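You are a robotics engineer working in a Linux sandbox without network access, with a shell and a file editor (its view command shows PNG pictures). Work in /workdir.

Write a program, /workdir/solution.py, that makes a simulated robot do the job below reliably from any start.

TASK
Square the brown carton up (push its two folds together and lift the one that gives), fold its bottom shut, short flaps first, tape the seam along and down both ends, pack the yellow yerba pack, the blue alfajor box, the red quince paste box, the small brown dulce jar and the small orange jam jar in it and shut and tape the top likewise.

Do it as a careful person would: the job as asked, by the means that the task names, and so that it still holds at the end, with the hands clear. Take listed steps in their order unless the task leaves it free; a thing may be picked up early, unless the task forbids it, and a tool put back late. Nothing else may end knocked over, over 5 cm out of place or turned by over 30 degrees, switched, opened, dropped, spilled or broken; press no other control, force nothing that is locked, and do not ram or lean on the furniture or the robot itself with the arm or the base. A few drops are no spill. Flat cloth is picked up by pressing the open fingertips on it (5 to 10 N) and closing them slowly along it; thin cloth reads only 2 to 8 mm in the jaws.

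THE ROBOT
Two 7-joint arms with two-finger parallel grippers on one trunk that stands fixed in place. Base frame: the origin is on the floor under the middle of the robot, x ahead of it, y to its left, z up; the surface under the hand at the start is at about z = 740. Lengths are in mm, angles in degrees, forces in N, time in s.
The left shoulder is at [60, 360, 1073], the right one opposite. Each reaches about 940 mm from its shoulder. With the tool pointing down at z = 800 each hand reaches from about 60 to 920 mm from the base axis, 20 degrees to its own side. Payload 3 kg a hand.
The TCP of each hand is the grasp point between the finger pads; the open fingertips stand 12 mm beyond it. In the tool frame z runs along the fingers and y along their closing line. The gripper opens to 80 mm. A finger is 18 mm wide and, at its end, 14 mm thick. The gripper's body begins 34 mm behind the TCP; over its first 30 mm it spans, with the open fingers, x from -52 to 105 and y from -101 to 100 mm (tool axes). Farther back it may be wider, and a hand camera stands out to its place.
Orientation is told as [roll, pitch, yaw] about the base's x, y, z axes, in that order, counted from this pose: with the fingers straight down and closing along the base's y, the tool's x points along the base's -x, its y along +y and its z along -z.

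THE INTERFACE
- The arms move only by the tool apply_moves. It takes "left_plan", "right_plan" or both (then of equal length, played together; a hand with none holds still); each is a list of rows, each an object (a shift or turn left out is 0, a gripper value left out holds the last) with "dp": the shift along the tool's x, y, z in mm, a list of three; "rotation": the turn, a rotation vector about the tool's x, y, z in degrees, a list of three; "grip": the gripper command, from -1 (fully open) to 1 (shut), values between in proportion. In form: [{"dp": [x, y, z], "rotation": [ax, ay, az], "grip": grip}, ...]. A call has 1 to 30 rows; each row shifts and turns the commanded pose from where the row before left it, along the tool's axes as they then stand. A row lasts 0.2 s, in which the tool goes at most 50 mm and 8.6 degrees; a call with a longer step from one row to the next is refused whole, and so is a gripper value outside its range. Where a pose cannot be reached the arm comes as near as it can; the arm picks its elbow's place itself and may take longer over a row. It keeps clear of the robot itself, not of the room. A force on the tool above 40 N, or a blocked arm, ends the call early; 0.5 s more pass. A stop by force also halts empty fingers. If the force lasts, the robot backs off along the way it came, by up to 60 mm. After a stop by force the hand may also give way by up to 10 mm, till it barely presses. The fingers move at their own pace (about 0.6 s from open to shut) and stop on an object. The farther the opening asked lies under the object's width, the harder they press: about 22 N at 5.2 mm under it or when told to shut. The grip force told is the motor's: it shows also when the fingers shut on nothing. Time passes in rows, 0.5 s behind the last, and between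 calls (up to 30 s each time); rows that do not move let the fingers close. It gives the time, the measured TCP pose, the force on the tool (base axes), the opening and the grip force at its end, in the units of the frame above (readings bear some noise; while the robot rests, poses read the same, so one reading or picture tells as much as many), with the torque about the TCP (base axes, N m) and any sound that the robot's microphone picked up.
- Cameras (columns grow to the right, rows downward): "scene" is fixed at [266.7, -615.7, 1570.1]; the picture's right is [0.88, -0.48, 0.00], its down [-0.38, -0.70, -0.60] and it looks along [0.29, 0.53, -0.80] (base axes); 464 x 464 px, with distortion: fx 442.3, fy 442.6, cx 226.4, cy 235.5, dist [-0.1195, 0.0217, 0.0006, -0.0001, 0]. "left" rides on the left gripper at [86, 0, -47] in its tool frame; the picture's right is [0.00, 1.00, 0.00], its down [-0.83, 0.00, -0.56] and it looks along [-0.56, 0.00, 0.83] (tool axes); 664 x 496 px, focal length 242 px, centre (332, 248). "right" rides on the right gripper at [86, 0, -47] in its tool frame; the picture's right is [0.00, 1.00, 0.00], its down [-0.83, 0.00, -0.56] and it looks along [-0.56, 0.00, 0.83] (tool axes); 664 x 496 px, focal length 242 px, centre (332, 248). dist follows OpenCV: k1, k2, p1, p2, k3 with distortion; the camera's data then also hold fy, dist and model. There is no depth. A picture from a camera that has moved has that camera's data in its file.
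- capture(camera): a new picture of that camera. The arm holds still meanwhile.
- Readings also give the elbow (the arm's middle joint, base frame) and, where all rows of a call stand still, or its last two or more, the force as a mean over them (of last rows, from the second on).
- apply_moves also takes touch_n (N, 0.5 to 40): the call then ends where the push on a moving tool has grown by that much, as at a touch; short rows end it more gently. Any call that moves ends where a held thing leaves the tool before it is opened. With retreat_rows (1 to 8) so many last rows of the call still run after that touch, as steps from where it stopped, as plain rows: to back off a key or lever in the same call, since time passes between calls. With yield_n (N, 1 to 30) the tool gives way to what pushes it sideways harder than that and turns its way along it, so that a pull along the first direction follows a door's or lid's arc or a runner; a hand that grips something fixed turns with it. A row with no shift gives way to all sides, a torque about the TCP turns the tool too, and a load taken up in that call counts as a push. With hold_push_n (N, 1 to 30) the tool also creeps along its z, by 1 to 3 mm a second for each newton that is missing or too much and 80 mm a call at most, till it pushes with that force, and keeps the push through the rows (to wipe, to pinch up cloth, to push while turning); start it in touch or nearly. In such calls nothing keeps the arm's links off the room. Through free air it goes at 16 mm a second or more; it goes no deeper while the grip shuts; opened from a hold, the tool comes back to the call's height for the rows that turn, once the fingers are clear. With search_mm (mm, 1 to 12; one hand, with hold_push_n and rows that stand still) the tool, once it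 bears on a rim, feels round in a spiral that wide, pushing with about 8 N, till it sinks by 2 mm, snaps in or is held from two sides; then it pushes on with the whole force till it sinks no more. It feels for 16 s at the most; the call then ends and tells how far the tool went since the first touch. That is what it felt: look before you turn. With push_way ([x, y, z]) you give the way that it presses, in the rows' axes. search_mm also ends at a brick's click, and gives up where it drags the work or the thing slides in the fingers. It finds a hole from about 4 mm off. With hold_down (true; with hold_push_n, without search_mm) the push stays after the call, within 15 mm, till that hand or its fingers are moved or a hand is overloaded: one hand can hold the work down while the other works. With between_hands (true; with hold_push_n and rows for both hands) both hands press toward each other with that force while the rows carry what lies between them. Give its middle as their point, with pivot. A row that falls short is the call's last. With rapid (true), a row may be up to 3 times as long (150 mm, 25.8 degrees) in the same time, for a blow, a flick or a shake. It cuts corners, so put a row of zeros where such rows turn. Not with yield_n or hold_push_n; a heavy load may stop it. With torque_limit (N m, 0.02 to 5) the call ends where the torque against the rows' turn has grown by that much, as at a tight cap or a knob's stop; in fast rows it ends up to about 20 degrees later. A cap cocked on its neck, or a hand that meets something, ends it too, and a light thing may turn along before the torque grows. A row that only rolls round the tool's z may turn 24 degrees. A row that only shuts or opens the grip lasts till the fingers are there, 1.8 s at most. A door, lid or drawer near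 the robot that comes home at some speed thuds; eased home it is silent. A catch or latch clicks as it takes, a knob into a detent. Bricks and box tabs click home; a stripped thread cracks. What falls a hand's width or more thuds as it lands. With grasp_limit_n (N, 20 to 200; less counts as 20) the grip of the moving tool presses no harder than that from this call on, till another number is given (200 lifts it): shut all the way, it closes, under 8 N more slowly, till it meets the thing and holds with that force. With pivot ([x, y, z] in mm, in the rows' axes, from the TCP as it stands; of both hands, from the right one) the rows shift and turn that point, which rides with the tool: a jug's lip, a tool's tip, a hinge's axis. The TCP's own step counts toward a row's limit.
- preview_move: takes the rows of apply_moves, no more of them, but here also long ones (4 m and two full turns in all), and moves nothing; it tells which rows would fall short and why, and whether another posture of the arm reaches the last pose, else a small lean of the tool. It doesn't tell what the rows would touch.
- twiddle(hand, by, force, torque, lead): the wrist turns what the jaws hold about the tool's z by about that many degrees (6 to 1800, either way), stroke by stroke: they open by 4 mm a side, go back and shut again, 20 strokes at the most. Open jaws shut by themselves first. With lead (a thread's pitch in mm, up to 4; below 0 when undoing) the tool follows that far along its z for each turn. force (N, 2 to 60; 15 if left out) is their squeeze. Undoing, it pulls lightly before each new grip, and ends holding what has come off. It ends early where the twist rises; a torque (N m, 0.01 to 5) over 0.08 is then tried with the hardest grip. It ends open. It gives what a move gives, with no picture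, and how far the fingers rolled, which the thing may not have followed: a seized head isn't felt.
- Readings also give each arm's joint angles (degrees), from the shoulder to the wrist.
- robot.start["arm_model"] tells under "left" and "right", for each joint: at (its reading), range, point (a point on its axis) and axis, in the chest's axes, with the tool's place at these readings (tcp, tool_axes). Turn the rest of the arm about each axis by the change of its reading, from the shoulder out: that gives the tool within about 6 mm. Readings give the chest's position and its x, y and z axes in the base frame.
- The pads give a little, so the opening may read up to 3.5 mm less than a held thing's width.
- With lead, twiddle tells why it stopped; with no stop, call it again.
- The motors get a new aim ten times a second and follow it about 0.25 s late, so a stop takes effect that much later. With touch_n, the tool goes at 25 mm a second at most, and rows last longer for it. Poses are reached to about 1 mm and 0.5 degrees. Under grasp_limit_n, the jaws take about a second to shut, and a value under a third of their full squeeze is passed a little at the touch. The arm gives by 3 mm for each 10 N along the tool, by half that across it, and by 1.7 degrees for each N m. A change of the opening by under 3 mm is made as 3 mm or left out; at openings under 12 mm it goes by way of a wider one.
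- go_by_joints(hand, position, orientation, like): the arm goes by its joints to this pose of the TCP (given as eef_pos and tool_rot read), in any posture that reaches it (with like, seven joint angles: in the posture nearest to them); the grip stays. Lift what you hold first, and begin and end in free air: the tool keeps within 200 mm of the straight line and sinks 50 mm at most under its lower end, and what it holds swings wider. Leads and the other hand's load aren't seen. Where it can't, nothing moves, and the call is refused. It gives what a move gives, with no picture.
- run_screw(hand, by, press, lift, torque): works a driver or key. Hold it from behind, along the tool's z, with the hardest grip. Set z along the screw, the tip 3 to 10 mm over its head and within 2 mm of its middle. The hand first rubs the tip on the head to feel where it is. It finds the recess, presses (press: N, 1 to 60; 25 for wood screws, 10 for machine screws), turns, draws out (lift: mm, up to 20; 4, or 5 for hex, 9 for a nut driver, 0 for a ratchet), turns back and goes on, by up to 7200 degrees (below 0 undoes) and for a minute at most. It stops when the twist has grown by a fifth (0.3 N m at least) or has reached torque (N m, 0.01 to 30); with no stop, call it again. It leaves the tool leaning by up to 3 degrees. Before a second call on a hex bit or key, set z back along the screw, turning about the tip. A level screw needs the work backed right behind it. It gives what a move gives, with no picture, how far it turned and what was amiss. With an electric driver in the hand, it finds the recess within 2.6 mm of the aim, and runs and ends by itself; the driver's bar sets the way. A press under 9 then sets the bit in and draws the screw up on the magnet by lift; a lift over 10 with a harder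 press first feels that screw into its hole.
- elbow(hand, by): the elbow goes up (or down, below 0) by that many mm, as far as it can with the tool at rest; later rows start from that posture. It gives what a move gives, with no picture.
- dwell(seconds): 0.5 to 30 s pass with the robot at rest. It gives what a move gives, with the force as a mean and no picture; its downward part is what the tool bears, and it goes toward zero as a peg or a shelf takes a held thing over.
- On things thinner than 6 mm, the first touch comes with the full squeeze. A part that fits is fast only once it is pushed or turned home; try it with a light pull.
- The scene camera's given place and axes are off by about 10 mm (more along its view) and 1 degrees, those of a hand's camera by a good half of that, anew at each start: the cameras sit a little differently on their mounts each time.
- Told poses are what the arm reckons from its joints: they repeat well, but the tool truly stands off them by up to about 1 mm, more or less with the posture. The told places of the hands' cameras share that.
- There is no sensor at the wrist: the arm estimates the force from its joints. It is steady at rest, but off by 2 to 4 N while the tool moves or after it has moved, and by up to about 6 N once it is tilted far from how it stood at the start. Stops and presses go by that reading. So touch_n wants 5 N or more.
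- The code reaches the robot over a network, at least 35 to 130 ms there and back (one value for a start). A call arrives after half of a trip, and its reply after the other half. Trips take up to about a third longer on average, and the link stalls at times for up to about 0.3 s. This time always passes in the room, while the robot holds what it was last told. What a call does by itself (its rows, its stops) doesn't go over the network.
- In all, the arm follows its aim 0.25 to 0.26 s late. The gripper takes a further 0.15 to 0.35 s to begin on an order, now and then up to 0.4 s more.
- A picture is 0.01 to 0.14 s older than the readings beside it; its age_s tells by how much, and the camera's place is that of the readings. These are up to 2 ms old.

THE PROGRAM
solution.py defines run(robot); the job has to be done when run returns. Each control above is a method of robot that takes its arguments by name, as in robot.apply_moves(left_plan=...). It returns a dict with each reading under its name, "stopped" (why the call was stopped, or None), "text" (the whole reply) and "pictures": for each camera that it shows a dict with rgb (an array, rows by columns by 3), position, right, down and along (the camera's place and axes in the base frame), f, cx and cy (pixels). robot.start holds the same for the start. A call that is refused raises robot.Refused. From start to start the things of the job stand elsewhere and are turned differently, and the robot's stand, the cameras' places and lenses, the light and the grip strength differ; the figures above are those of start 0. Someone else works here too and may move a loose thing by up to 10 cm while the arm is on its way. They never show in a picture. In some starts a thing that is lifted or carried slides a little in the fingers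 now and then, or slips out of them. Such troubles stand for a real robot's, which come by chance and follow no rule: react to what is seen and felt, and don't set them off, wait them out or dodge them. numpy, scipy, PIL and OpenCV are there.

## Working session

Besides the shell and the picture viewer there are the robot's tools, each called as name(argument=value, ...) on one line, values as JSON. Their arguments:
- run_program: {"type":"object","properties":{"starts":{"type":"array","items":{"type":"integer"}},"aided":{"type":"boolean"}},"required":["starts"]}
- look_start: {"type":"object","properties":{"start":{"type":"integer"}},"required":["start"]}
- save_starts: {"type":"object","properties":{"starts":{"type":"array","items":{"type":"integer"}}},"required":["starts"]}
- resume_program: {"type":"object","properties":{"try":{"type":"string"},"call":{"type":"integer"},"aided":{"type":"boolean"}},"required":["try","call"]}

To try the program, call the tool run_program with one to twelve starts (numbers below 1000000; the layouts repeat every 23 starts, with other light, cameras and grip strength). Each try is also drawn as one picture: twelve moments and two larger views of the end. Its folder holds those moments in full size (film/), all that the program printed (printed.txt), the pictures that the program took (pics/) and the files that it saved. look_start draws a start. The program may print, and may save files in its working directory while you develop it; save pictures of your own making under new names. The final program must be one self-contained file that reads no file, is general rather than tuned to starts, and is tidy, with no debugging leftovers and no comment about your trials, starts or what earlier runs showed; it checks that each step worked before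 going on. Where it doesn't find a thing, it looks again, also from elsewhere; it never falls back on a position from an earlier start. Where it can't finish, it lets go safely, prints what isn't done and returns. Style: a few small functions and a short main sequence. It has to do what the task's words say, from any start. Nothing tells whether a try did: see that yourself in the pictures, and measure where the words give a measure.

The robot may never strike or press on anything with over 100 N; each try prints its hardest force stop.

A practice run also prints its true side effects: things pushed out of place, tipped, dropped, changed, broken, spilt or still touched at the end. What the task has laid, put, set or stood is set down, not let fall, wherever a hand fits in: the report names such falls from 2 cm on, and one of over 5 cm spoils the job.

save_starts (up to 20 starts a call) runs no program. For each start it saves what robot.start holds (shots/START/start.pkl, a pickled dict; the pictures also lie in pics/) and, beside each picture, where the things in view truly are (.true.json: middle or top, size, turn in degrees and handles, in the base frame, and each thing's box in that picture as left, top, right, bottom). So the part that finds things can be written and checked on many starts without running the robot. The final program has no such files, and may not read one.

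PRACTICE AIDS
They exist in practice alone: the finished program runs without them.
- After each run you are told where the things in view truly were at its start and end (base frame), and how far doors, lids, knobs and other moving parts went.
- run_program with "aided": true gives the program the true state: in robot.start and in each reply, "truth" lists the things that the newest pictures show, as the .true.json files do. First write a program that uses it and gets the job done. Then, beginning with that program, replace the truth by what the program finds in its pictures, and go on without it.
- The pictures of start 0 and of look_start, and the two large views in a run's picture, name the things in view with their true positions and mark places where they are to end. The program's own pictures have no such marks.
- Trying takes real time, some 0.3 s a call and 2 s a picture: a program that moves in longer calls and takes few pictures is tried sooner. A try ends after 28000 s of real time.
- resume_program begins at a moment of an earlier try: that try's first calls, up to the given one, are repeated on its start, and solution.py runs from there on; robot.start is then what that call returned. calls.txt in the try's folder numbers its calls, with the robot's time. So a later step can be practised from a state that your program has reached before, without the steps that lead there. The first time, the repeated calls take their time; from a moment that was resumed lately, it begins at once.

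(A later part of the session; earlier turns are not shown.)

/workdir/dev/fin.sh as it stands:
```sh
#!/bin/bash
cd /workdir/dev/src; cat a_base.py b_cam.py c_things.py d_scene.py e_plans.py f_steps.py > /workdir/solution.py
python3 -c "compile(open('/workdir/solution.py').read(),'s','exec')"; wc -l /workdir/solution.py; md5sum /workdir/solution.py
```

```bash
cd /workdir/runs/109_start3014 && awk '/^DROP/{f=1} f' log.txt | grep -v "go_by" | cut -c1-200 | head -150
```

```text
DROP -356.67403782966215
OBJ 280 dropped tape gun [757.0, -587.0, 769.0] 90.0 0 [740.0, 798.0] age 0
RETRY 280 dropped on purpose
  281 dwell  [0,0,0] [0,-1,2] 80.0 0.0 
  282 apply [39,33,1,78,0,68,59] l [0,0,0] [0,-1,2] 80.0 0.0 
  283 apply [39,32,1,77,-1,71,59] l [-1,0,0] [0,-1,2] 80.0 0.0 
  284 apply [-26,57,3,56,16,75,-118] r [-1,0,0] [0,-1,2] 80.0 34.9 
  285 apply [-26,57,3,56,16,75,-118] r [-1,0,0] [0,-1,2] 80.0 45.0 
  286 apply [-27,56,3,54,16,78,-118] r [0,0,0] [0,-2,1] 80.0 45.0 
  287 apply [39,32,1,76,0,71,59] l [0,0,0] [0,-2,1] 80.0 45.0 
  288 apply [-27,57,4,35,15,96,-112] r [-1,0,-1] [1,-2,2] 80.0 45.0 
  289 apply [39,32,1,76,0,71,59] [-27,57,4,35,15,96,-112] lr [-1,0,0] [1,-2,2] 80.0 80.0 
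  298 apply [16,26,9,86,12,68,-90] [-10,-16,3,139,19,55,-88] lr [0,-1,2] [2,-2,2] 80.0 80.0 
F 300 carton [ 598. -167.   21.] [86. 87. 85. 85.] [0.77] err [-0.1 -0.4] 0.6 Bb90 Bf90 Bl91 Br90 Tb0 Tf2 Tl0 Tr-0 w88
  301 apply [16,26,9,86,12,68,-90] [-10,-16,3,139,19,55,-88] lr [0,-1,2] [2,-2,2] 80.0 80.0 
  304 apply [16,26,9,86,12,68,-90] [-10,-16,3,139,19,55,-88] lr [1,0,1] [1,-1,2] 80.0 80.0 
F 306 carton [ 599. -167.   21.] [86. 87. 85. 85.] [0.79] err [-0.4 -0.2] 0.7 Bb90 Bf90 Bl91 Br90 Tb0 Tf2 Tl0 Tr-0 w88
V tape_shares [1.0, 1.0, 1.0]
  314 apply [12,-12,6,114,6,93,18] [10,-16,-3,118,1,94,8] lr [0,0,0] [0,-1,1] 80.0 80.0 
  324 apply [25,8,0,96,0,76,95] [0,-8,-15,118,-13,68,-99] lr [0,-2,0] [0,0,0] 80.0 80.0 
  333 apply [12,20,2,84,3,90,14] [-21,10,-2,99,-6,85,-22] lr [0,0,-1] [0,-2,2] 80.0 80.0 
  343 apply [10,-3,-3,112,-10,73,-79] [11,-6,5,113,0,73,86] lr [-1,0,0] [1,-1,2] 80.0 80.0 
  351 apply [22,5,10,104,1,62,-9] [7,-8,-9,119,2,57,-13] lr [0,0,-1] [2,1,2] 80.0 80.0 
  357 apply [27,-22,2,140,1,52,-1] [3,-31,4,147,6,54,-16] lr [0,0,0] [2,1,2] 80.0 80.0 
Q tape gun [0.92, 0.33]
ID 0 [ 756. -587.   90.]
OBJ 360 identified tape gun [757.0, -587.0, 769.0] 90.0 0 [740.0, 798.0] age 20
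  361 apply [3,-31,4,148,5,53,-15] r [0,0,0] [2,1,2] 80.0 49.9 
  365 apply [-21,33,0,100,2,31,-112] r [0,0,0] [1,0,1] 80.0 49.9 
F 366 tape gun [ 757. -588.   90.]  [0.91] err [1. 0.] 0.2 
  367 apply [-28,62,2,71,2,32,-119] r [0,0,0] [2,0,1] 80.0 49.9 
  368 apply [-28,62,2,71,2,32,-119] r [0,-1,0] [3,0,0] 80.0 27.8 stopped in row 1 (right hand): the force on the tool passed its limit at 40 N (the readings are from after the stop); the commanded pos
  369 apply [-28,56,2,76,2,32,-119] r [0,-1,0] [1,1,3] 80.0 26.4 stopped in row 3 (right hand): the held thing left the tool; the commanded pose is now the measured one
TROUBLE ['stops so far: 1, the hardest at 40 N', 'stopped in row 3 (right hand): the held thing left the tool; the commanded pose is now the measured one'] [ 27. -22.   2. 140.   1.  52.  -1.] [ -28. 
RETRY 369 stopped in row 3 (right hand): the held thing left the tool; the commanded pose is now the measured one
  370 dwell  [0,-1,0] [1,0,2] 80.0 26.4 
  371 apply [27,-22,2,140,1,52,-1] l [0,-1,0] [1,0,2] 80.0 26.4 
  372 apply [27,-23,2,138,1,55,-1] l [0,0,0] [1,0,2] 80.0 26.4 
  373 apply [27,-23,2,138,1,55,-1] l [0,-1,0] [1,0,2] 80.0 26.4 
  374 apply [-29,40,3,74,1,50,-118] r [0,-1,0] [0,1,2] 80.0 26.4 
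  375 apply [-31,21,3,94,2,48,-119] r [0,-1,0] [3,0,1] 80.0 26.4 
  376 apply [-30,52,3,79,0,34,-118] r [-1,0,-1] [2,3,2] 80.0 26.4 
  377 apply [-28,60,2,71,2,34,-119] r [-1,0,-1] [1,0,7] 80.0 26.4 
  378 apply [-28,60,2,70,2,34,-119] r [0,0,0] [2,1,6] 80.0 26.2 stopped in row 4 (right hand): the force on the tool changed by as much as was asked; the commanded pose now lies on the row's line, as 
  379 apply [-28,60,2,70,2,33,-119] r [0,0,0] [2,1,6] 80.0 36.1 
  380 apply [-28,60,2,70,2,34,-119] r [0,0,0] [2,2,5] 80.0 0.0 
  381 dwell  [0,0,-1] [2,2,5] 80.0 0.0 
  382 apply [27,-23,2,138,1,55,-1] l [0,0,0] [2,2,5] 80.0 0.0 
  383 apply [27,-25,2,137,1,58,-1] l [1,0,-1] [2,2,5] 80.0 0.0 
  384 apply [-28,60,2,71,2,33,-119] r [1,0,-1] [2,3,3] 80.0 34.9 
  385 apply [-28,60,2,71,2,33,-119] r [1,0,-1] [2,3,4] 80.0 45.0 
  386 apply [-28,57,2,74,2,33,-119] r [1,-1,-1] [2,2,2] 80.0 45.0 
  387 apply [27,-25,2,137,1,58,-1] l [1,-1,-1] [2,2,2] 80.0 45.0 
  388 apply [-29,40,3,73,1,51,-118] r [1,-1,-1] [2,1,0] 80.0 45.0 
  389 apply [27,-25,2,137,1,58,-1] [-29,40,3,73,1,51,-118] lr [1,-1,-1] [2,1,0] 80.0 80.0 
  395 apply [16,26,9,85,12,68,-90] [-10,-16,3,139,19,55,-88] lr [1,-1,1] [2,-1,2] 80.0 80.0 
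F 397 carton [ 599. -167.   21.] [86. 86. 85. 84.] [0.81] err [-0.6 -0.1] 0.7 Bb90 Bf90 Bl91 Br90 Tb1 Tf2 Tl0 Tr-0 w88
  398 apply [16,26,9,85,12,68,-90] [-10,-16,3,139,19,55,-88] lr [1,-1,1] [2,-1,2] 80.0 80.0 
  401 apply [16,26,9,85,12,68,-90] [-10,-16,3,139,19,55,-88] lr [1,-1,1] [2,-1,2] 80.0 80.0 
F 403 carton [ 599. -167.   21.] [86. 86. 84. 81.] [0.79] err [-0.6 -0.2] 0.7 Bb90 Bf90 Bl91 Br90 Tb1 Tf2 Tl0 Tr-0 w88
V tape_shares [1.0, 1.0, 1.0]
  411 apply [12,-12,6,114,6,93,18] [10,-16,-2,118,1,94,8] lr [0,-1,1] [-2,-2,1] 80.0 80.0 
  421 apply [26,8,-1,96,0,76,95] [0,-8,-14,118,-12,68,-99] lr [0,0,0] [-2,1,2] 80.0 80.0 
  430 apply [13,20,1,84,3,90,14] [-22,10,-2,99,-6,85,-22] lr [1,1,0] [-1,0,2] 80.0 80.0 
  440 apply [11,-3,-4,112,-10,72,-80] [11,-6,5,113,0,73,86] lr [0,-1,-1] [0,1,2] 80.0 80.0 
  448 apply [23,5,8,104,1,62,-10] [6,-8,-9,119,2,57,-13] lr [0,-1,1] [2,0,0] 80.0 80.0 
  454 apply [27,-22,2,140,1,52,-1] [3,-31,4,147,6,53,-16] lr [1,-2,-2] [1,1,2] 80.0 80.0 
Q tape gun [0.94, 0.36]
ID 0 [ 759. -584.   89.]
OBJ 457 identified tape gun [760.0, -585.0, 769.0] 89.0 0 [740.0, 798.0] age 21
  458 apply [3,-31,4,147,6,53,-16] r [1,-1,-2] [1,1,2] 80.0 49.9 
  462 apply [-24,33,4,99,-2,32,-108] r [0,0,0] [1,1,3] 80.0 49.9 
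F 463 tape gun [ 761. -585.   89.]  [0.91] err [0.3 0.8] 0.4 
  464 apply [-30,62,4,70,-2,32,-115] r [1,0,0] [1,3,1] 80.0 49.9 
  465 apply [-30,62,4,70,-2,32,-116] r [1,0,0] [0,2,4] 80.0 25.3 
  466 apply [-33,21,5,94,1,49,-117] r [0,0,0] [2,0,-3] 80.0 22.1 
  467 apply [-24,20,4,100,25,36,-49] r [0,0,-1] [3,2,-3] 80.0 22.1 
  468 apply [-24,20,4,100,24,36,-49] r [0,0,-1] [3,2,-4] 80.0 22.1 
  469 apply [-30,6,1,130,27,30,-62] r [0,-1,-1] [3,3,0] 80.0 22.1 
  470 apply [-31,14,-4,142,20,20,-64] r [0,-2,0] [1,0,0] 80.0 22.1 
  471 apply [-27,22,-10,141,12,18,-58] r [0,-1,0] [1,1,1] 80.0 22.1 
  472 apply [-27,22,-10,140,11,18,-57] r [0,-2,0] [-1,1,3] 80.0 21.9 stopped in row 3 (right hand): the force on the tool changed by as much as was asked; the commanded pose now lies on the row's line
  473 apply [-27,22,-9,141,12,18,-58] r [0,-2,0] [0,0,2] 80.0 31.9 
  474 apply [-27,22,-9,141,12,18,-58] r [0,-2,0] [0,0,2] 80.0 21.9 
  475 apply [-27,22,-9,141,12,18,-58] r [0,-2,0] [0,0,2] 80.0 56.9 
  476 apply [-31,14,-5,142,20,20,-65] r [0,-2,-1] [1,1,1] 80.0 56.9 
  482 apply [9,-12,9,114,6,93,17] [10,-16,-2,118,1,94,8] lr [0,-1,0] [-1,-3,2] 80.0 56.9 
  492 apply [27,8,-2,96,0,76,95] [-1,-8,-14,118,-12,68,-99] lr [1,-1,0] [-1,2,1] 80.0 56.9 
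  501 apply [14,20,0,84,3,90,14] [-22,10,-1,99,-6,85,-22] lr [0,-1,0] [0,-2,3] 80.0 56.9 
  511 apply [11,-3,-4,112,-11,72,-79] [11,-6,5,113,0,73,86] lr [-2,1,-1] [1,-1,2] 80.0 56.9 
  519 apply [22,5,9,104,1,62,-10] [7,-8,-9,119,2,58,-14] lr [0,0,1] [1,2,0] 80.0 56.9 
  525 apply [28,-22,2,140,1,52,-1] [3,-31,4,147,6,54,-16] lr [0,0,0] [2,-1,0] 80.0 56.9 
Q tape gun [0.9, 0.48]
ID 0 [ 570. -609.   10.]
OBJ 528 identified tape gun [570.0, -610.0, 769.0] 11.0 0 [740.0, 798.0] age 21
  529 apply [3,-31,4,147,6,54,-16] r [0,0,0] [2,-1,0] 80.0 53.9 
  532 apply [-60,16,30,128,-12,39,-32] r [1,-1,0] [0,0,1] 80.0 53.9 
F 533 tape gun [ 570. -611.   11.]  [0.81] err [-0.4  0.7] 0.0 
  534 apply [-61,36,26,133,-9,3,-44] r [0,-1,-1] [2,0,4] 80.0 53.9 
  535 apply [-61,36,26,133,-9,2,-44] r [1,-1,0] [2,1,2] 80.0 22.1 
  536 apply [-70,25,38,127,-3,19,-45] r [1,-2,0] [1,0,-3] 80.0 22.1 
  537 apply [-52,36,29,107,-9,26,-34] r [1,-2,0] [2,2,-3] 80.0 22.1 
  538 apply [-49,41,24,116,-12,12,-33] r [0,-1,0] [2,2,-3] 80.0 22.1 
  539 apply [-48,44,22,114,-12,10,-33] r [0,-1,0] [2,0,-1] 80.0 22.1 stopped in row 8 (right hand): the force on the tool changed by as much as was asked; the commanded pose now lies on the row's line
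  540 apply [-48,44,22,114,-12,11,-33] r [0,-1,0] [2,1,2] 80.0 31.9 
  541 apply [-48,44,22,114,-12,11,-32] r [0,0,0] [3,0,2] 80.0 22.1 
  542 apply [-48,44,22,114,-12,11,-33] r [0,0,0] [2,1,3] 80.0 57.0 
  543 apply [-51,36,28,107,-8,26,-34] r [0,0,0] [1,2,1] 80.0 57.0 
DONE 6 fmax 15
```

```bash
cd /workdir/dev && ./fin.sh && awk 'length>120' /workdir/solution.py | wc -l && python3 -m pyflakes /workdir/solution.py 2>/dev/null; grep -n "truth\|open(\|pickle\|log(" /workdir/solution.py
```

```text
1799 /workdir/solution.py
cbf6f988190069c7aa09abcb89c9b30e  /workdir/solution.py
0
1323:    light = np.log([pick(view.smooth, view.project(points)).sum(-1) + 0.03 for view in views])
1474:        red = np.log(rgb[..., 0] / rgb[..., 1])
```

run_program(starts=[4001,4002,4003,4004,4005,4006,4007,4008,4009,4010,4011,4012])

```text
start 4001: the program ran to its end; ended at 1023 s after 630 calls; force stops 0; side effects: none; picture: runs/110_start4001/film.png
truly, at the start (base frame, mm): brown carton middle [581.0, -251.0, 742.0], turned -84.0 degrees; yellow yerba pack middle [772.0, 74.0, 775.0], turned -99.0 degrees; brown carton inside top [537.0, -256.0, 823.0], turned -84.0 degrees; blue alfajor box middle [862.0, 59.0, 771.0], turned -99.0 degrees; red quince paste box middle [638.0, 96.0, 767.0], turned -99.0 degrees; small brown dulce jar middle [706.0, 138.0, 779.0], turned -99.0 degrees; small orange jam jar middle [689.0, 35.0, 779.0], turned -99.0 degrees; brown carton left bottom flap middle [490.0, -220.0, 748.0], turned to 0.0 degrees (shut 90.0, open 0.0); green parts tray middle [759.0, 76.0, 746.0], turned -99.0 degrees; brown carton front bottom flap middle [490.0, -261.0, 742.0], turned to 0.0 degrees (shut 90.0, open 0.0); brown carton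 left wall middle [577.0, -211.0, 748.0], turned to 2.0 degrees (shut 90.0, open 0.0); brown carton back bottom flap middle [506.0, -420.0, 751.0], turned to 0.0 degrees (shut 90.0, open 0.0); brown carton left top flap middle [664.0, -203.0, 748.0], turned to 0.0 degrees (shut 90.0, open 0.0); brown carton back wall middle [597.0, -410.0, 751.0], turned to 178.0 degrees (shut 90.0, open 0.0); brown carton front top flap middle [672.0, -242.0, 742.0], turned to 0.0 degrees (shut 90.0, open 0.0); brown carton back top flap middle [688.0, -401.0, 751.0], turned to 0.0 degrees (shut 90.0, open 0.0)
truly, at the end (base frame, mm): brown carton middle [517.0, -113.0, 792.0], turned 31.0 degrees; brown carton right top flap middle [632.0, -142.0, 839.0], turned to 89.8 degrees (shut 90.0, open 0.0); brown carton left top flap middle [491.0, -222.0, 839.0], turned to 89.8 degrees (shut 90.0, open 0.0); brown carton front top flap middle [538.0, -148.0, 843.0], turned to 90.1 degrees (shut 90.0, open 0.0); brown carton back top flap middle [585.0, -216.0, 843.0], turned to 90.0 degrees (shut 90.0, open 0.0); brown carton left wall middle [457.0, -244.0, 792.0], turned to 87.6 degrees (shut 90.0, open 0.0); brown carton right wall middle [667.0, -120.0, 792.0], turned to 87.6 degrees (shut 90.0, open 0.0); brown carton back wall middle [606.0, -251.0, 792.0], turned to 92.4 degrees (shut 90.0, open 0.0); green parts tray middle [759.0, 76.0, 746.0], turned -99.0 degrees; red tape gun middle [632.0, -664.0, 769.0], turned 16.0 degrees
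truly, parts that move: brown carton left bottom flap turns from 90 (shut) to 0 (open) degrees: 0 at the start, 0 to 164.5 on the way, 89.7 at the end; brown carton front bottom flap turns from 90 (shut) to 0 (open) degrees: 0 at the start, -0.4 to 90.3 on the way, 90 at the end; brown carton left wall turns from 90 (shut) to 0 (open) degrees: 2 at the start, 2 to 134.4 on the way, 87.6 at the end; brown carton back bottom flap turns from 90 (shut) to 0 (open) degrees: 0 at the start, 0 to 90.2 on the way, 90 at the end; brown carton left top flap turns from 90 (shut) to 0 (open) degrees: 0 at the start, -1.8 to 99.9 on the way, 89.8 at the end; brown carton back wall turns from 90 (shut) to 0 (open) degrees: 178 at the start, 45.6 to 178 on the way, 92.4 at the end; brown carton front top flap turns from 90 (shut) to 0 (open) degrees: 0 at the start, -65 to 90.1 on the way, 90.1 at the end; brown carton back top flap turns from 90 (shut) to 0 (open) degrees: 0 at the start, -67 to 90 on the way, 90 at the end
The carton is packed and taped.

start 4002: the program ran to its end; ended at 989 s after 593 calls; force stops 0; side effects: none; picture: runs/110_start4002/film.png
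truly, at the start (base frame, mm): brown carton middle [521.0, -182.0, 742.0], turned -124.0 degrees; yellow yerba pack middle [627.0, 173.0, 775.0], turned 76.0 degrees; brown carton inside top [484.0, -158.0, 823.0], turned -124.0 degrees; blue alfajor box middle [538.0, 196.0, 771.0], turned 76.0 degrees; red quince paste box middle [758.0, 140.0, 767.0], turned 76.0 degrees; small brown dulce jar middle [687.0, 104.0, 779.0], turned 76.0 degrees; small orange jam jar middle [712.0, 205.0, 779.0], turned 76.0 degrees; brown carton back top flap middle [509.0, -366.0, 751.0], turned to 0.0 degrees (shut 90.0, open 0.0); brown carton front top flap middle [597.0, -233.0, 742.0], turned to 0.0 degrees (shut 90.0, open 0.0); brown carton back wall middle [433.0, -316.0, 751.0], turned to 178.0 degrees (shut 90.0, open 0.0); brown carton left top flap middle [616.0, -198.0, 748.0], turned to 0.0 degrees (shut 90.0, open 0.0); brown carton left wall middle [543.0, -149.0, 748.0], turned to 2.0 degrees (shut 90.0, open 0.0); carton leaflet middle [813.0, -251.0, 873.0], turned -93.0 degrees; brown carton back bottom flap middle [357.0, -265.0, 751.0], turned to 0.0 degrees (shut 90.0, open 0.0); brown carton front bottom flap middle [445.0, -132.0, 742.0], turned to 0.0 degrees (shut 90.0, open 0.0); red tape gun middle [507.0, -537.0, 769.0], turned -13.0 degrees
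truly, at the end (base frame, mm): brown carton middle [471.0, -101.0, 792.0], turned 36.0 degrees; brown carton right top flap middle [589.0, -120.0, 839.0], turned to 89.8 degrees (shut 90.0, open 0.0); brown carton left top flap middle [455.0, -212.0, 839.0], turned to 89.8 degrees (shut 90.0, open 0.0); brown carton front top flap middle [495.0, -134.0, 843.0], turned to 90.1 degrees (shut 90.0, open 0.0); brown carton right wall middle [621.0, -95.0, 792.0], turned to 87.6 degrees (shut 90.0, open 0.0); brown carton back top flap middle [548.0, -197.0, 843.0], turned to 90.1 degrees (shut 90.0, open 0.0); brown carton left wall middle [423.0, -237.0, 792.0], turned to 87.6 degrees (shut 90.0, open 0.0); brown carton back wall middle [572.0, -231.0, 792.0], turned to 92.4 degrees (shut 90.0, open 0.0); green parts tray middle [639.0, 170.0, 746.0], turned 76.0 degrees; red tape gun middle [505.0, -540.0, 769.0], turned -12.0 degrees; carton leaflet middle [813.0, -251.0, 873.0], turned -93.0 degrees
truly, parts that move: brown carton back top flap turns from 90 (shut) to 0 (open) degrees: 0 at the start, -66.9 to 90.1 on the way, 90.1 at the end; brown carton front top flap turns from 90 (shut) to 0 (open) degrees: 0 at the start, -64.9 to 90.1 on the way, 90.1 at the end; brown carton back wall turns from 90 (shut) to 0 (open) degrees: 178 at the start, 45.8 to 178 on the way, 92.4 at the end; brown carton left top flap turns from 90 (shut) to 0 (open) degrees: 0 at the start, -1.5 to 99.1 on the way, 89.8 at the end; brown carton left wall turns from 90 (shut) to 0 (open) degrees: 2 at the start, 2 to 134.2 on the way, 87.6 at the end; brown carton back bottom flap turns from 90 (shut) to 0 (open) degrees: 0 at the start, 0 to 90.2 on the way, 90 at the end; brown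 carton front bottom flap turns from 90 (shut) to 0 (open) degrees: 0 at the start, -0.2 to 90.3 on the way, 90 at the end; brown carton left bottom flap turns from 90 (shut) to 0 (open) degrees: 0 at the start, 0 to 165 on the way, 89.7 at the end
The carton is packed and taped.

start 4003: the program ran to its end; ended at 1166 s after 690 calls; force stops 0; side effects: none; picture: runs/110_start4003/film.png
truly, at the start (base frame, mm): brown carton middle [747.0, -172.0, 742.0], turned -112.0 degrees; yellow yerba pack middle [738.0, 192.0, 775.0], turned 65.0 degrees; brown carton inside top [706.0, -156.0, 823.0], turned -112.0 degrees; blue alfajor box middle [654.0, 231.0, 771.0], turned 65.0 degrees; red quince paste box middle [860.0, 136.0, 767.0], turned 65.0 degrees; small brown dulce jar middle [784.0, 114.0, 779.0], turned 65.0 degrees; small orange jam jar middle [828.0, 208.0, 779.0], turned 65.0 degrees; brown carton back bottom flap middle [603.0, -287.0, 751.0], turned to 0.0 degrees (shut 90.0, open 0.0); brown carton back wall middle [688.0, -321.0, 751.0], turned to 178.0 degrees (shut 90.0, open 0.0); green parts tray middle [749.0, 187.0, 746.0], turned 65.0 degrees; brown carton back top flap middle [773.0, -355.0, 751.0], turned to 0.0 degrees (shut 90.0, open 0.0); brown carton front bottom flap middle [663.0, -138.0, 742.0], turned to 0.0 degrees (shut 90.0, open 0.0); brown carton left bottom flap middle [681.0, -103.0, 748.0], turned to 0.0 degrees (shut 90.0, open 0.0); brown carton left wall middle [762.0, -135.0, 748.0], turned to 2.0 degrees (shut 90.0, open 0.0); brown carton front top flap middle [832.0, -206.0, 742.0], turned to 0.0 degrees (shut 90.0, open 0.0); brown carton left top flap middle [843.0, -168.0,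 748.0], turned to 0.0 degrees (shut 90.0, open 0.0)
truly, at the end (base frame, mm): brown carton middle [560.0, -104.0, 792.0], turned 22.0 degrees; brown carton right top flap middle [670.0, -150.0, 839.0], turned to 89.8 degrees (shut 90.0, open 0.0); brown carton left top flap middle [517.0, -208.0, 839.0], turned to 89.8 degrees (shut 90.0, open 0.0); brown carton front top flap middle [575.0, -142.0, 843.0], turned to 90.1 degrees (shut 90.0, open 0.0); brown carton back top flap middle [612.0, -216.0, 843.0], turned to 90.1 degrees (shut 90.0, open 0.0); brown carton right wall middle [707.0, -134.0, 792.0], turned to 87.6 degrees (shut 90.0, open 0.0); brown carton left wall middle [480.0, -224.0, 792.0], turned to 87.6 degrees (shut 90.0, open 0.0); brown carton back wall middle [627.0, -254.0, 792.0], turned to 92.4 degrees (shut 90.0, open 0.0); green parts tray middle [750.0, 187.0, 746.0], turned 65.0 degrees; red tape gun middle [689.0, -586.0, 769.0], turned 11.0 degrees
truly, parts that move: brown carton back bottom flap turns from 90 (shut) to 0 (open) degrees: 0 at the start, 0 to 90.3 on the way, 90 at the end; brown carton back wall turns from 90 (shut) to 0 (open) degrees: 178 at the start, 45.8 to 178 on the way, 92.4 at the end; brown carton back top flap turns from 90 (shut) to 0 (open) degrees: 0 at the start, -66.5 to 90.1 on the way, 90.1 at the end; brown carton front bottom flap turns from 90 (shut) to 0 (open) degrees: 0 at the start, -0.1 to 90.3 on the way, 90 at the end; brown carton left bottom flap turns from 90 (shut) to 0 (open) degrees: 0 at the start, 0 to 164.8 on the way, 89.7 at the end; brown carton left wall turns from 90 (shut) to 0 (open) degrees: 2 at the start, 2 to 134.2 on the way, 87.6 at the end; brown carton front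 top flap turns from 90 (shut) to 0 (open) degrees: 0 at the start, -64.7 to 90.1 on the way, 90.1 at the end; brown carton left top flap turns from 90 (shut) to 0 (open) degrees: 0 at the start, 0 to 99.1 on the way, 89.8 at the end
Trying to pack the alfajor box: stopped in row 10 (left hand): the force on the tool changed by as much as was asked; the commanded pose now lies on the row's line, as far along as the tool got.
The carton is packed and taped.

start 4004: the program ran to its end; ended at 1258 s after 802 calls; force stops 0; side effects: none; picture: runs/110_start4004/film.png
truly, at the start (base frame, mm): brown carton middle [560.0, -235.0, 742.0], turned -90.0 degrees; yellow yerba pack middle [721.0, 64.0, 775.0], turned -112.0 degrees; brown carton inside top [515.0, -235.0, 823.0], turned -90.0 degrees; blue alfajor box middle [806.0, 29.0, 771.0], turned -112.0 degrees; red quince paste box middle [596.0, 115.0, 767.0], turned -112.0 degrees; small brown dulce jar middle [671.0, 141.0, 779.0], turned -112.0 degrees; small orange jam jar middle [632.0, 44.0, 779.0], turned -112.0 degrees; brown carton back wall middle [560.0, -395.0, 751.0], turned to 178.0 degrees (shut 90.0, open 0.0); brown carton left wall middle [560.0, -195.0, 748.0], turned to 2.0 degrees (shut 90.0, open 0.0); brown carton front top flap middle [651.0, -235.0, 742.0], turned to 0.0 degrees (shut 90.0, open 0.0); brown carton left top flap middle [647.0, -195.0, 748.0], turned to 0.0 degrees (shut 90.0, open 0.0); brown carton back top flap middle [651.0, -395.0, 751.0], turned to 0.0 degrees (shut 90.0, open 0.0); green parts tray middle [709.0, 69.0, 746.0], turned -112.0 degrees; brown carton front bottom flap middle [469.0, -235.0, 742.0], turned to 0.0 degrees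 (shut 90.0, open 0.0); brown carton left bottom flap middle [473.0, -195.0, 748.0], turned to 0.0 degrees (shut 90.0, open 0.0); brown carton back bottom flap middle [469.0, -395.0, 751.0], turned to 0.0 degrees (shut 90.0, open 0.0)
truly, at the end (base frame, mm): brown carton middle [518.0, -147.0, 792.0], turned 27.0 degrees; red tape gun middle [581.0, -634.0, 769.0], turned 1.0 degrees; brown carton back wall middle [598.0, -290.0, 792.0], turned to 92.4 degrees (shut 90.0, open 0.0); brown carton front top flap middle [537.0, -183.0, 843.0], turned to 90.2 degrees (shut 90.0, open 0.0); brown carton back top flap middle [580.0, -253.0, 843.0], turned to 90.2 degrees (shut 90.0, open 0.0); brown carton left wall middle [450.0, -274.0, 792.0], turned to 87.6 degrees (shut 90.0, open 0.0); brown carton left top flap middle [485.0, -254.0, 839.0], turned to 89.9 degrees (shut 90.0, open 0.0); green parts tray middle [709.0, 69.0, 746.0], turned -112.0 degrees; brown carton right top flap middle [631.0, -183.0, 839.0], turned to 89.9 degrees (shut 90.0, open 0.0)
truly, parts that move: brown carton back wall turns from 90 (shut) to 0 (open) degrees: 178 at the start, 45.7 to 178 on the way, 92.4 at the end; brown carton left wall turns from 90 (shut) to 0 (open) degrees: 2 at the start, 2 to 134.3 on the way, 87.6 at the end; brown carton front top flap turns from 90 (shut) to 0 (open) degrees: 0 at the start, -65.3 to 90.2 on the way, 90.2 at the end; brown carton left top flap turns from 90 (shut) to 0 (open) degrees: 0 at the start, 0 to 98.9 on the way, 89.9 at the end; brown carton back top flap turns from 90 (shut) to 0 (open) degrees: 0 at the start, -66.7 to 90.2 on the way, 90.2 at the end; brown carton front bottom flap turns from 90 (shut) to 0 (open) degrees: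 0 at the start, -0.3 to 90.3 on the way, 90 at the end; brown carton left bottom flap turns from 90 (shut) to 0 (open) degrees: 0 at the start, 0 to 165.5 on the way, 89.7 at the end; brown carton back bottom flap turns from 90 (shut) to 0 (open) degrees: 0 at the start, 0 to 90.3 on the way, 90 at the end
Trying to pack the quince box: stopped in row 6 (left hand): the held thing left the tool; the commanded pose is now the measured one.
Trying to tape the top: stopped in row 21 (right hand): the held thing left the tool; the commanded pose is now the measured one.
The carton is packed and taped.

start 4005: the program ran to its end; ended at 1132 s after 727 calls; force stops 0; side effects: none; picture: runs/110_start4005/film.png
truly, at the start (base frame, mm): brown carton middle [610.0, -235.0, 742.0], turned -90.0 degrees; yellow yerba pack middle [567.0, 80.0, 775.0], turned 158.0 degrees; brown carton inside top [565.0, -235.0, 823.0], turned -90.0 degrees; blue alfajor box middle [533.0, -6.0, 771.0], turned 158.0 degrees; red quince paste box middle [618.0, 205.0, 767.0], turned 158.0 degrees; small brown dulce jar middle [643.0, 130.0, 779.0], turned 158.0 degrees; small orange jam jar middle [547.0, 169.0, 779.0], turned 158.0 degrees; green parts tray middle [572.0, 92.0, 746.0], turned 158.0 degrees; brown carton left bottom flap middle [523.0, -195.0, 748.0], turned to 0.0 degrees (shut 90.0, open 0.0); brown carton front bottom flap middle [519.0, -235.0, 742.0], turned to 0.0 degrees (shut 90.0, open 0.0); brown carton left wall middle [610.0, -195.0, 748.0], turned to 2.0 degrees (shut 90.0, open 0.0); brown carton back bottom flap middle [519.0, -395.0, 751.0], turned to 0.0 degrees (shut 90.0, open 0.0); brown carton back wall middle [610.0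, -395.0, 751.0], turned to 178.0 degrees (shut 90.0, open 0.0); brown carton left top flap middle [697.0, -195.0, 748.0], turned to 0.0 degrees (shut 90.0, open 0.0); brown carton front top flap middle [701.0, -235.0, 742.0], turned to 0.0 degrees (shut 90.0, open 0.0); brown carton back top flap middle [701.0, -395.0, 751.0], turned to 0.0 degrees (shut 90.0, open 0.0)
truly, at the end (base frame, mm): brown carton middle [493.0, -174.0, 792.0], turned 28.0 degrees; brown carton right top flap middle [607.0, -209.0, 839.0], turned to 89.7 degrees (shut 90.0, open 0.0); brown carton left top flap middle [461.0, -281.0, 839.0], turned to 89.7 degrees (shut 90.0, open 0.0); brown carton front top flap middle [512.0, -210.0, 843.0], turned to 90.0 degrees (shut 90.0, open 0.0); brown carton back top flap middle [556.0, -280.0, 843.0], turned to 89.9 degrees (shut 90.0, open 0.0); brown carton right wall middle [642.0, -188.0, 792.0], turned to 87.6 degrees (shut 90.0, open 0.0); brown carton left wall middle [426.0, -302.0, 792.0], turned to 87.6 degrees (shut 90.0, open 0.0); brown carton back wall middle [575.0, -316.0, 792.0], turned to 92.4 degrees (shut 90.0, open 0.0); green parts tray middle [572.0, 92.0, 746.0], turned 158.0 degrees; red tape gun middle [632.0, -635.0, 769.0], turned -3.0 degrees
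truly, parts that move: brown carton left bottom flap turns from 90 (shut) to 0 (open) degrees: 0 at the start, 0 to 165 on the way, 89.7 at the end; brown carton front bottom flap turns from 90 (shut) to 0 (open) degrees: 0 at the start, 0 to 90.3 on the way, 90 at the end; brown carton left wall turns from 90 (shut) to 0 (open) degrees: 2 at the start, 2 to 134.4 on the way, 87.6 at the end; brown carton back bottom flap turns from 90 (shut) to 0 (open) degrees: 0 at the start, 0 to 90.2 on the way, 90 at the end; brown carton back wall turns from 90 (shut) to 0 (open) degrees: 178 at the start, 45.6 to 178 on the way, 92.4 at the end; brown carton left top flap turns from 90 (shut) to 0 (open) degrees: 0 at the start, -1 to 99.3 on the way, 89.7 at the end; brown carton front top flap turns from 90 (shut) to 0 (open) degrees: 0 at the start, -64.4 to 90.1 on the way, 90 at the end; brown carton back top flap turns from 90 (shut) to 0 (open) degrees: 0 at the start, -67.2 to 89.9 on the way, 89.9 at the end
Trying to pack the alfajor box: stopped in row 10 (left hand): the force on the tool changed by as much as was asked; the commanded pose now lies on the row's line, as far along as the tool got.
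The carton is packed and taped.

start 4006: the program ran to its end; ended at 1262 s after 756 calls; force stops 0; side effects: none; picture: runs/110_start4006/film.png
truly, at the start (base frame, mm): brown carton middle [619.0, -287.0, 742.0], turned -66.0 degrees; yellow yerba pack middle [812.0, 95.0, 775.0], turned 155.0 degrees; brown carton inside top [578.0, -305.0, 823.0], turned -66.0 degrees; blue alfajor box middle [773.0, 12.0, 771.0], turned 155.0 degrees; red quince paste box middle [869.0, 218.0, 767.0], turned 155.0 degrees; small brown dulce jar middle [891.0, 141.0, 779.0], turned 155.0 degrees; small orange jam jar middle [796.0, 185.0, 779.0], turned 155.0 degrees; brown carton front bottom flap middle [536.0, -324.0, 742.0], turned to 0.0 degrees (shut 90.0, open 0.0); brown carton left bottom flap middle [523.0, -285.0, 748.0], turned to 0.0 degrees (shut 90.0, open 0.0); brown carton back bottom flap middle [600.0, -470.0, 751.0], turned to 0.0 degrees (shut 90.0, open 0.0); brown carton left wall middle [603.0, -250.0, 748.0], turned to 2.0 degrees (shut 90.0, open 0.0); brown carton back wall middle [683.0, -434.0, 751.0], turned to 178.0 degrees (shut 90.0, open 0.0); brown carton left top flap middle [683.0, -215.0, 748.0], turned to 0.0 degrees (shut 90.0, open 0.0); brown carton front top flap middle [703.0, -251.0, 742.0], turned to 0.0 degrees (shut 90.0, open 0.0); brown carton back top flap middle [767.0, -397.0, 751.0], turned to 0.0 degrees (shut 90.0, open 0.0); green parts tray middle [817.0, 107.0, 746.0], turned 155.0 degrees
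truly, at the end (base frame, mm): brown carton middle [552.0, -106.0, 792.0], turned 23.0 degrees; brown carton right top flap middle [662.0, -150.0, 839.0], turned to 89.8 degrees (shut 90.0, open 0.0); brown carton left top flap middle [511.0, -210.0, 839.0], turned to 89.8 degrees (shut 90.0, open 0.0); brown carton front top flap middle [568.0, -143.0, 843.0], turned to 90.1 degrees (shut 90.0, open 0.0); brown carton back top flap middle [606.0, -217.0, 843.0], turned to 90.1 degrees (shut 90.0, open 0.0); brown carton right wall middle [699.0, -132.0, 792.0], turned to 87.7 degrees (shut 90.0, open 0.0); brown carton left wall middle [475.0, -228.0, 792.0], turned to 87.7 degrees (shut 90.0, open 0.0); brown carton back wall middle [621.0, -254.0, 792.0], turned to 92.3 degrees (shut 90.0, open 0.0); green parts tray middle [818.0, 107.0, 746.0], turned 155.0 degrees; red tape gun middle [737.0, -642.0, 769.0], turned 24.0 degrees
truly, parts that move: brown carton front bottom flap turns from 90 (shut) to 0 (open) degrees: 0 at the start, -0.2 to 90.3 on the way, 90 at the end; brown carton left bottom flap turns from 90 (shut) to 0 (open) degrees: 0 at the start, 0 to 164.8 on the way, 89.7 at the end; brown carton back bottom flap turns from 90 (shut) to 0 (open) degrees: 0 at the start, 0 to 90.3 on the way, 90 at the end; brown carton left wall turns from 90 (shut) to 0 (open) degrees: 2 at the start, 2 to 134.1 on the way, 87.7 at the end; brown carton back wall turns from 90 (shut) to 0 (open) degrees: 178 at the start, 45.9 to 178 on the way, 92.3 at the end; brown carton left top flap turns from 90 (shut) to 0 (open) degrees: 0 at the start, -1.4 to 99 on the way, 89.8 at the end; brown carton front top flap turns from 90 (shut) to 0 (open) degrees: 0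 at the start, -64.4 to 90.1 on the way, 90.1 at the end; brown carton back top flap turns from 90 (shut) to 0 (open) degrees: 0 at the start, -65.7 to 90.1 on the way, 90.1 at the end
Trying to tape the bottom: stopped in row 11 (right hand): the held thing left the tool; the commanded pose is now the measured one.
The carton is packed and taped.

start 4007: the program ran to its end; ended at 1138 s after 643 calls; force stops 0; side effects: none; picture: runs/110_start4007/film.png
truly, at the start (base frame, mm): brown carton middle [598.0, -124.0, 742.0], turned -78.0 degrees; yellow yerba pack middle [677.0, 216.0, 775.0], turned -106.0 degrees; brown carton inside top [555.0, -134.0, 823.0], turned -78.0 degrees; blue alfajor box middle [766.0, 191.0, 771.0], turned -106.0 degrees; red quince paste box middle [547.0, 252.0, 767.0], turned -106.0 degrees; small brown dulce jar middle [619.0, 286.0, 779.0], turned -106.0 degrees; small orange jam jar middle [591.0, 186.0, 779.0], turned -106.0 degrees; brown carton back wall middle [632.0, -281.0, 751.0], turned to 178.0 degrees (shut 90.0, open 0.0); brown carton left wall middle [590.0, -85.0, 748.0], turned to 2.0 degrees (shut 90.0, open 0.0); brown carton front top flap middle [688.0, -105.0, 742.0], turned to 0.0 degrees (shut 90.0, open 0.0); brown carton left top flap middle [676.0, -67.0, 748.0], turned to 0.0 degrees (shut 90.0, open 0.0); brown carton back top flap middle [721.0, -262.0, 751.0], turned to 0.0 degrees (shut 90.0, open 0.0); brown carton front bottom flap middle [509.0, -143.0, 742.0], turned to 0.0 degrees (shut 90.0, open 0.0); brown carton left bottom flap middle [505.0, -103.0, 748.0], turned to 0.0 degrees (shut 90.0, open 0.0); brown carton back bottom flap middle [542.0, -300.0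, 751.0], turned to 0.0 degrees (shut 90.0, open 0.0); green parts tray middle [664.0, 219.0, 746.0], turned -106.0 degrees
truly, at the end (base frame, mm): brown carton middle [538.0, -119.0, 792.0], turned 26.0 degrees; brown carton right top flap middle [650.0, -158.0, 839.0], turned to 89.9 degrees (shut 90.0, open 0.0); brown carton left top flap middle [502.0, -226.0, 839.0], turned to 89.9 degrees (shut 90.0, open 0.0); brown carton front top flap middle [555.0, -156.0, 843.0], turned to 90.2 degrees (shut 90.0, open 0.0); brown carton back top flap middle [596.0, -227.0, 843.0], turned to 90.1 degrees (shut 90.0, open 0.0); brown carton right wall middle [686.0, -139.0, 792.0], turned to 87.7 degrees (shut 90.0, open 0.0); brown carton left wall middle [466.0, -245.0, 792.0], turned to 87.7 degrees (shut 90.0, open 0.0); brown carton back wall middle [614.0, -264.0, 792.0], turned to 92.3 degrees (shut 90.0, open 0.0); red tape gun middle [666.0, -529.0, 769.0], turned -2.0 degrees; green parts tray middle [664.0, 219.0, 746.0], turned -106.0 degrees
truly, parts that move: brown carton back wall turns from 90 (shut) to 0 (open) degrees: 178 at the start, 45.2 to 178 on the way, 92.3 at the end; brown carton left wall turns from 90 (shut) to 0 (open) degrees: 2 at the start, 2 to 134.8 on the way, 87.7 at the end; brown carton front top flap turns from 90 (shut) to 0 (open) degrees: 0 at the start, -64.2 to 90.2 on the way, 90.2 at the end; brown carton left top flap turns from 90 (shut) to 0 (open) degrees: 0 at the start, -0.8 to 100.2 on the way, 89.9 at the end; brown carton back top flap turns from 90 (shut) to 0 (open) degrees: 0 at the start, -66.9 to 90.1 on the way, 90.1 at the end; brown carton front bottom flap turns from 90 (shut) to 0 (open) degrees: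 0 at the start, -0.2 to 90.3 on the way, 90 at the end; brown carton left bottom flap turns from 90 (shut) to 0 (open) degrees: 0 at the start, 0 to 164.6 on the way, 89.7 at the end; brown carton back bottom flap turns from 90 (shut) to 0 (open) degrees: 0 at the start, 0 to 90.3 on the way, 90 at the end
The carton is packed and taped.

start 4008: the program ran to its end; ended at 1071 s after 631 calls; force stops 0; side effects: none; picture: runs/110_start4008/film.png
truly, at the start (base frame, mm): brown carton middle [606.0, -113.0, 742.0], turned -103.0 degrees; yellow yerba pack middle [654.0, 174.0, 775.0], turned 95.0 degrees; brown carton inside top [563.0, -103.0, 823.0], turned -103.0 degrees; blue alfajor box middle [562.0, 166.0, 771.0], turned 95.0 degrees; red quince paste box middle [789.0, 186.0, 767.0], turned 95.0 degrees; small brown dulce jar middle [733.0, 129.0, 779.0], turned 95.0 degrees; small orange jam jar middle [724.0, 232.0, 779.0], turned 95.0 degrees; brown carton back bottom flap middle [481.0, -248.0, 751.0], turned to 0.0 degrees (shut 90.0, open 0.0); brown carton back wall middle [570.0, -269.0, 751.0], turned to 178.0 degrees (shut 90.0, open 0.0); brown carton front bottom flap middle [518.0, -93.0, 742.0], turned to 0.0 degrees (shut 90.0, open 0.0); brown carton left bottom flap middle [530.0, -55.0, 748.0], turned to 0.0 degrees (shut 90.0, open 0.0); brown carton back top flap middle [659.0, -290.0, 751.0], turned to 0.0 degrees (shut 90.0, open 0.0); green parts tray middle [667.0, 175.0, 746.0], turned 95.0 degrees; brown carton left wall middle [616.0, -74.0, 748.0], turned to 2.0 degrees (shut 90.0, open 0.0); brown carton front top flap middle [695.0, -134.0, 742.0], turned to 0.0 degrees (shut 90.0, open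 0.0); brown carton left top flap middle [701.0, -94.0, 748.0], turned to 0.0 degrees (shut 90.0, open 0.0)
truly, at the end (base frame, mm): brown carton middle [479.0, -77.0, 792.0], turned 36.0 degrees; brown carton right top flap middle [597.0, -94.0, 839.0], turned to 89.8 degrees (shut 90.0, open 0.0); brown carton left top flap middle [464.0, -188.0, 839.0], turned to 89.8 degrees (shut 90.0, open 0.0); brown carton front top flap middle [503.0, -110.0, 843.0], turned to 90.1 degrees (shut 90.0, open 0.0); brown carton right wall middle [628.0, -69.0, 792.0], turned to 87.6 degrees (shut 90.0, open 0.0); brown carton left wall middle [432.0, -213.0, 792.0], turned to 87.6 degrees (shut 90.0, open 0.0); brown carton back top flap middle [557.0, -172.0, 843.0], turned to 90.1 degrees (shut 90.0, open 0.0); brown carton back wall middle [582.0, -205.0, 792.0], turned to 92.4 degrees (shut 90.0, open 0.0); green parts tray middle [667.0, 175.0, 746.0], turned 95.0 degrees; red tape gun middle [601.0, -534.0, 769.0], turned 15.0 degrees; carton leaflet middle [959.0, -42.0, 873.0], turned -87.0 degrees
truly, parts that move: brown carton back bottom flap turns from 90 (shut) to 0 (open) degrees: 0 at the start, 0 to 90.3 on the way, 90 at the end; brown carton back wall turns from 90 (shut) to 0 (open) degrees: 178 at the start, 45.7 to 178 on the way, 92.4 at the end; brown carton front bottom flap turns from 90 (shut) to 0 (open) degrees: 0 at the start, -0.2 to 90.3 on the way, 90 at the end; brown carton left bottom flap turns from 90 (shut) to 0 (open) degrees: 0 at the start, 0 to 165.4 on the way, 89.7 at the end; brown carton back top flap turns from 90 (shut) to 0 (open) degrees: 0 at the start, -66.3 to 90.1 on the way, 90.1 at the end; brown carton left wall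 turns from 90 (shut) to 0 (open) degrees: 2 at the start, 2 to 134.3 on the way, 87.6 at the end; brown carton front top flap turns from 90 (shut) to 0 (open) degrees: 0 at the start, -64.1 to 90.1 on the way, 90.1 at the end; brown carton left top flap turns from 90 (shut) to 0 (open) degrees: 0 at the start, 0 to 99.2 on the way, 89.8 at the end
The carton is packed and taped.

start 4009: the program ran to its end; ended at 1071 s after 640 calls; force stops 0; side effects: none; picture: runs/110_start4009/film.png
truly, at the start (base frame, mm): brown carton middle [621.0, -280.0, 742.0], turned -86.0 degrees; yellow yerba pack middle [667.0, 82.0, 775.0], turned -128.0 degrees; brown carton inside top [577.0, -284.0, 823.0], turned -86.0 degrees; blue alfajor box middle [739.0, 25.0, 771.0], turned -128.0 degrees; red quince paste box middle [561.0, 166.0, 767.0], turned -128.0 degrees; small brown dulce jar middle [640.0, 169.0, 779.0], turned -128.0 degrees; small orange jam jar middle [576.0, 88.0, 779.0], turned -128.0 degrees; brown carton front bottom flap middle [530.0, -287.0, 742.0], turned to 0.0 degrees (shut 90.0, open 0.0); brown carton left bottom flap middle [531.0, -247.0, 748.0], turned to 0.0 degrees (shut 90.0, open 0.0); brown carton back bottom flap middle [542.0, -447.0, 751.0], turned to 0.0 degrees (shut 90.0, open 0.0); green parts tray middle [656.0, 90.0, 746.0], turned -128.0 degrees; brown carton left wall middle [618.0, -240.0, 748.0], turned to 2.0 degrees (shut 90.0, open 0.0); brown carton back wall middle [633.0, -440.0, 751.0], turned to 178.0 degrees (shut 90.0, open 0.0); brown carton left top flap middle [705.0, -234.0, 748.0], turned to 0.0 degrees (shut 90.0, open 0.0); brown carton front top flap middle [712.0, -273.0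, 742.0], turned to 0.0 degrees (shut 90.0, open 0.0); brown carton back top flap middle [725.0, -433.0, 751.0], turned to 0.0 degrees (shut 90.0, open 0.0)
truly, at the end (base frame, mm): brown carton middle [520.0, -148.0, 792.0], turned 27.0 degrees; brown carton right top flap middle [633.0, -184.0, 839.0], turned to 89.8 degrees (shut 90.0, open 0.0); brown carton left top flap middle [487.0, -255.0, 839.0], turned to 89.8 degrees (shut 90.0, open 0.0); brown carton front top flap middle [539.0, -184.0, 843.0], turned to 90.1 degrees (shut 90.0, open 0.0); brown carton back top flap middle [582.0, -255.0, 843.0], turned to 90.0 degrees (shut 90.0, open 0.0); brown carton right wall middle [669.0, -164.0, 792.0], turned to 87.6 degrees (shut 90.0, open 0.0); brown carton left wall middle [452.0, -275.0, 792.0], turned to 87.6 degrees (shut 90.0, open 0.0); brown carton back wall middle [600.0, -291.0, 792.0], turned to 92.4 degrees (shut 90.0, open 0.0); green parts tray middle [656.0, 90.0, 746.0], turned -128.0 degrees; red tape gun middle [670.0, -661.0, 769.0], turned 22.0 degrees
truly, parts that move: brown carton front bottom flap turns from 90 (shut) to 0 (open) degrees: 0 at the start, -0.2 to 90.3 on the way, 90 at the end; brown carton left bottom flap turns from 90 (shut) to 0 (open) degrees: 0 at the start, 0 to 164.8 on the way, 89.7 at the end; brown carton back bottom flap turns from 90 (shut) to 0 (open) degrees: 0 at the start, 0 to 90.3 on the way, 90 at the end; brown carton left wall turns from 90 (shut) to 0 (open) degrees: 2 at the start, 2 to 134.3 on the way, 87.6 at the end; brown carton back wall turns from 90 (shut) to 0 (open) degrees: 178 at the start, 45.7 to 178 on the way, 92.4 at the end; brown carton left top flap turns from 90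 (shut) to 0 (open) degrees: 0 at the start, 0 to 99.3 on the way, 89.8 at the end; brown carton front top flap turns from 90 (shut) to 0 (open) degrees: 0 at the start, -64.1 to 90.1 on the way, 90.1 at the end; brown carton back top flap turns from 90 (shut) to 0 (open) degrees: 0 at the start, -66.6 to 90.1 on the way, 90 at the end
The carton is packed and taped.

start 4010: the program ran to its end; ended at 1013 s after 620 calls; force stops 0; side effects: none; picture: runs/110_start4010/film.png
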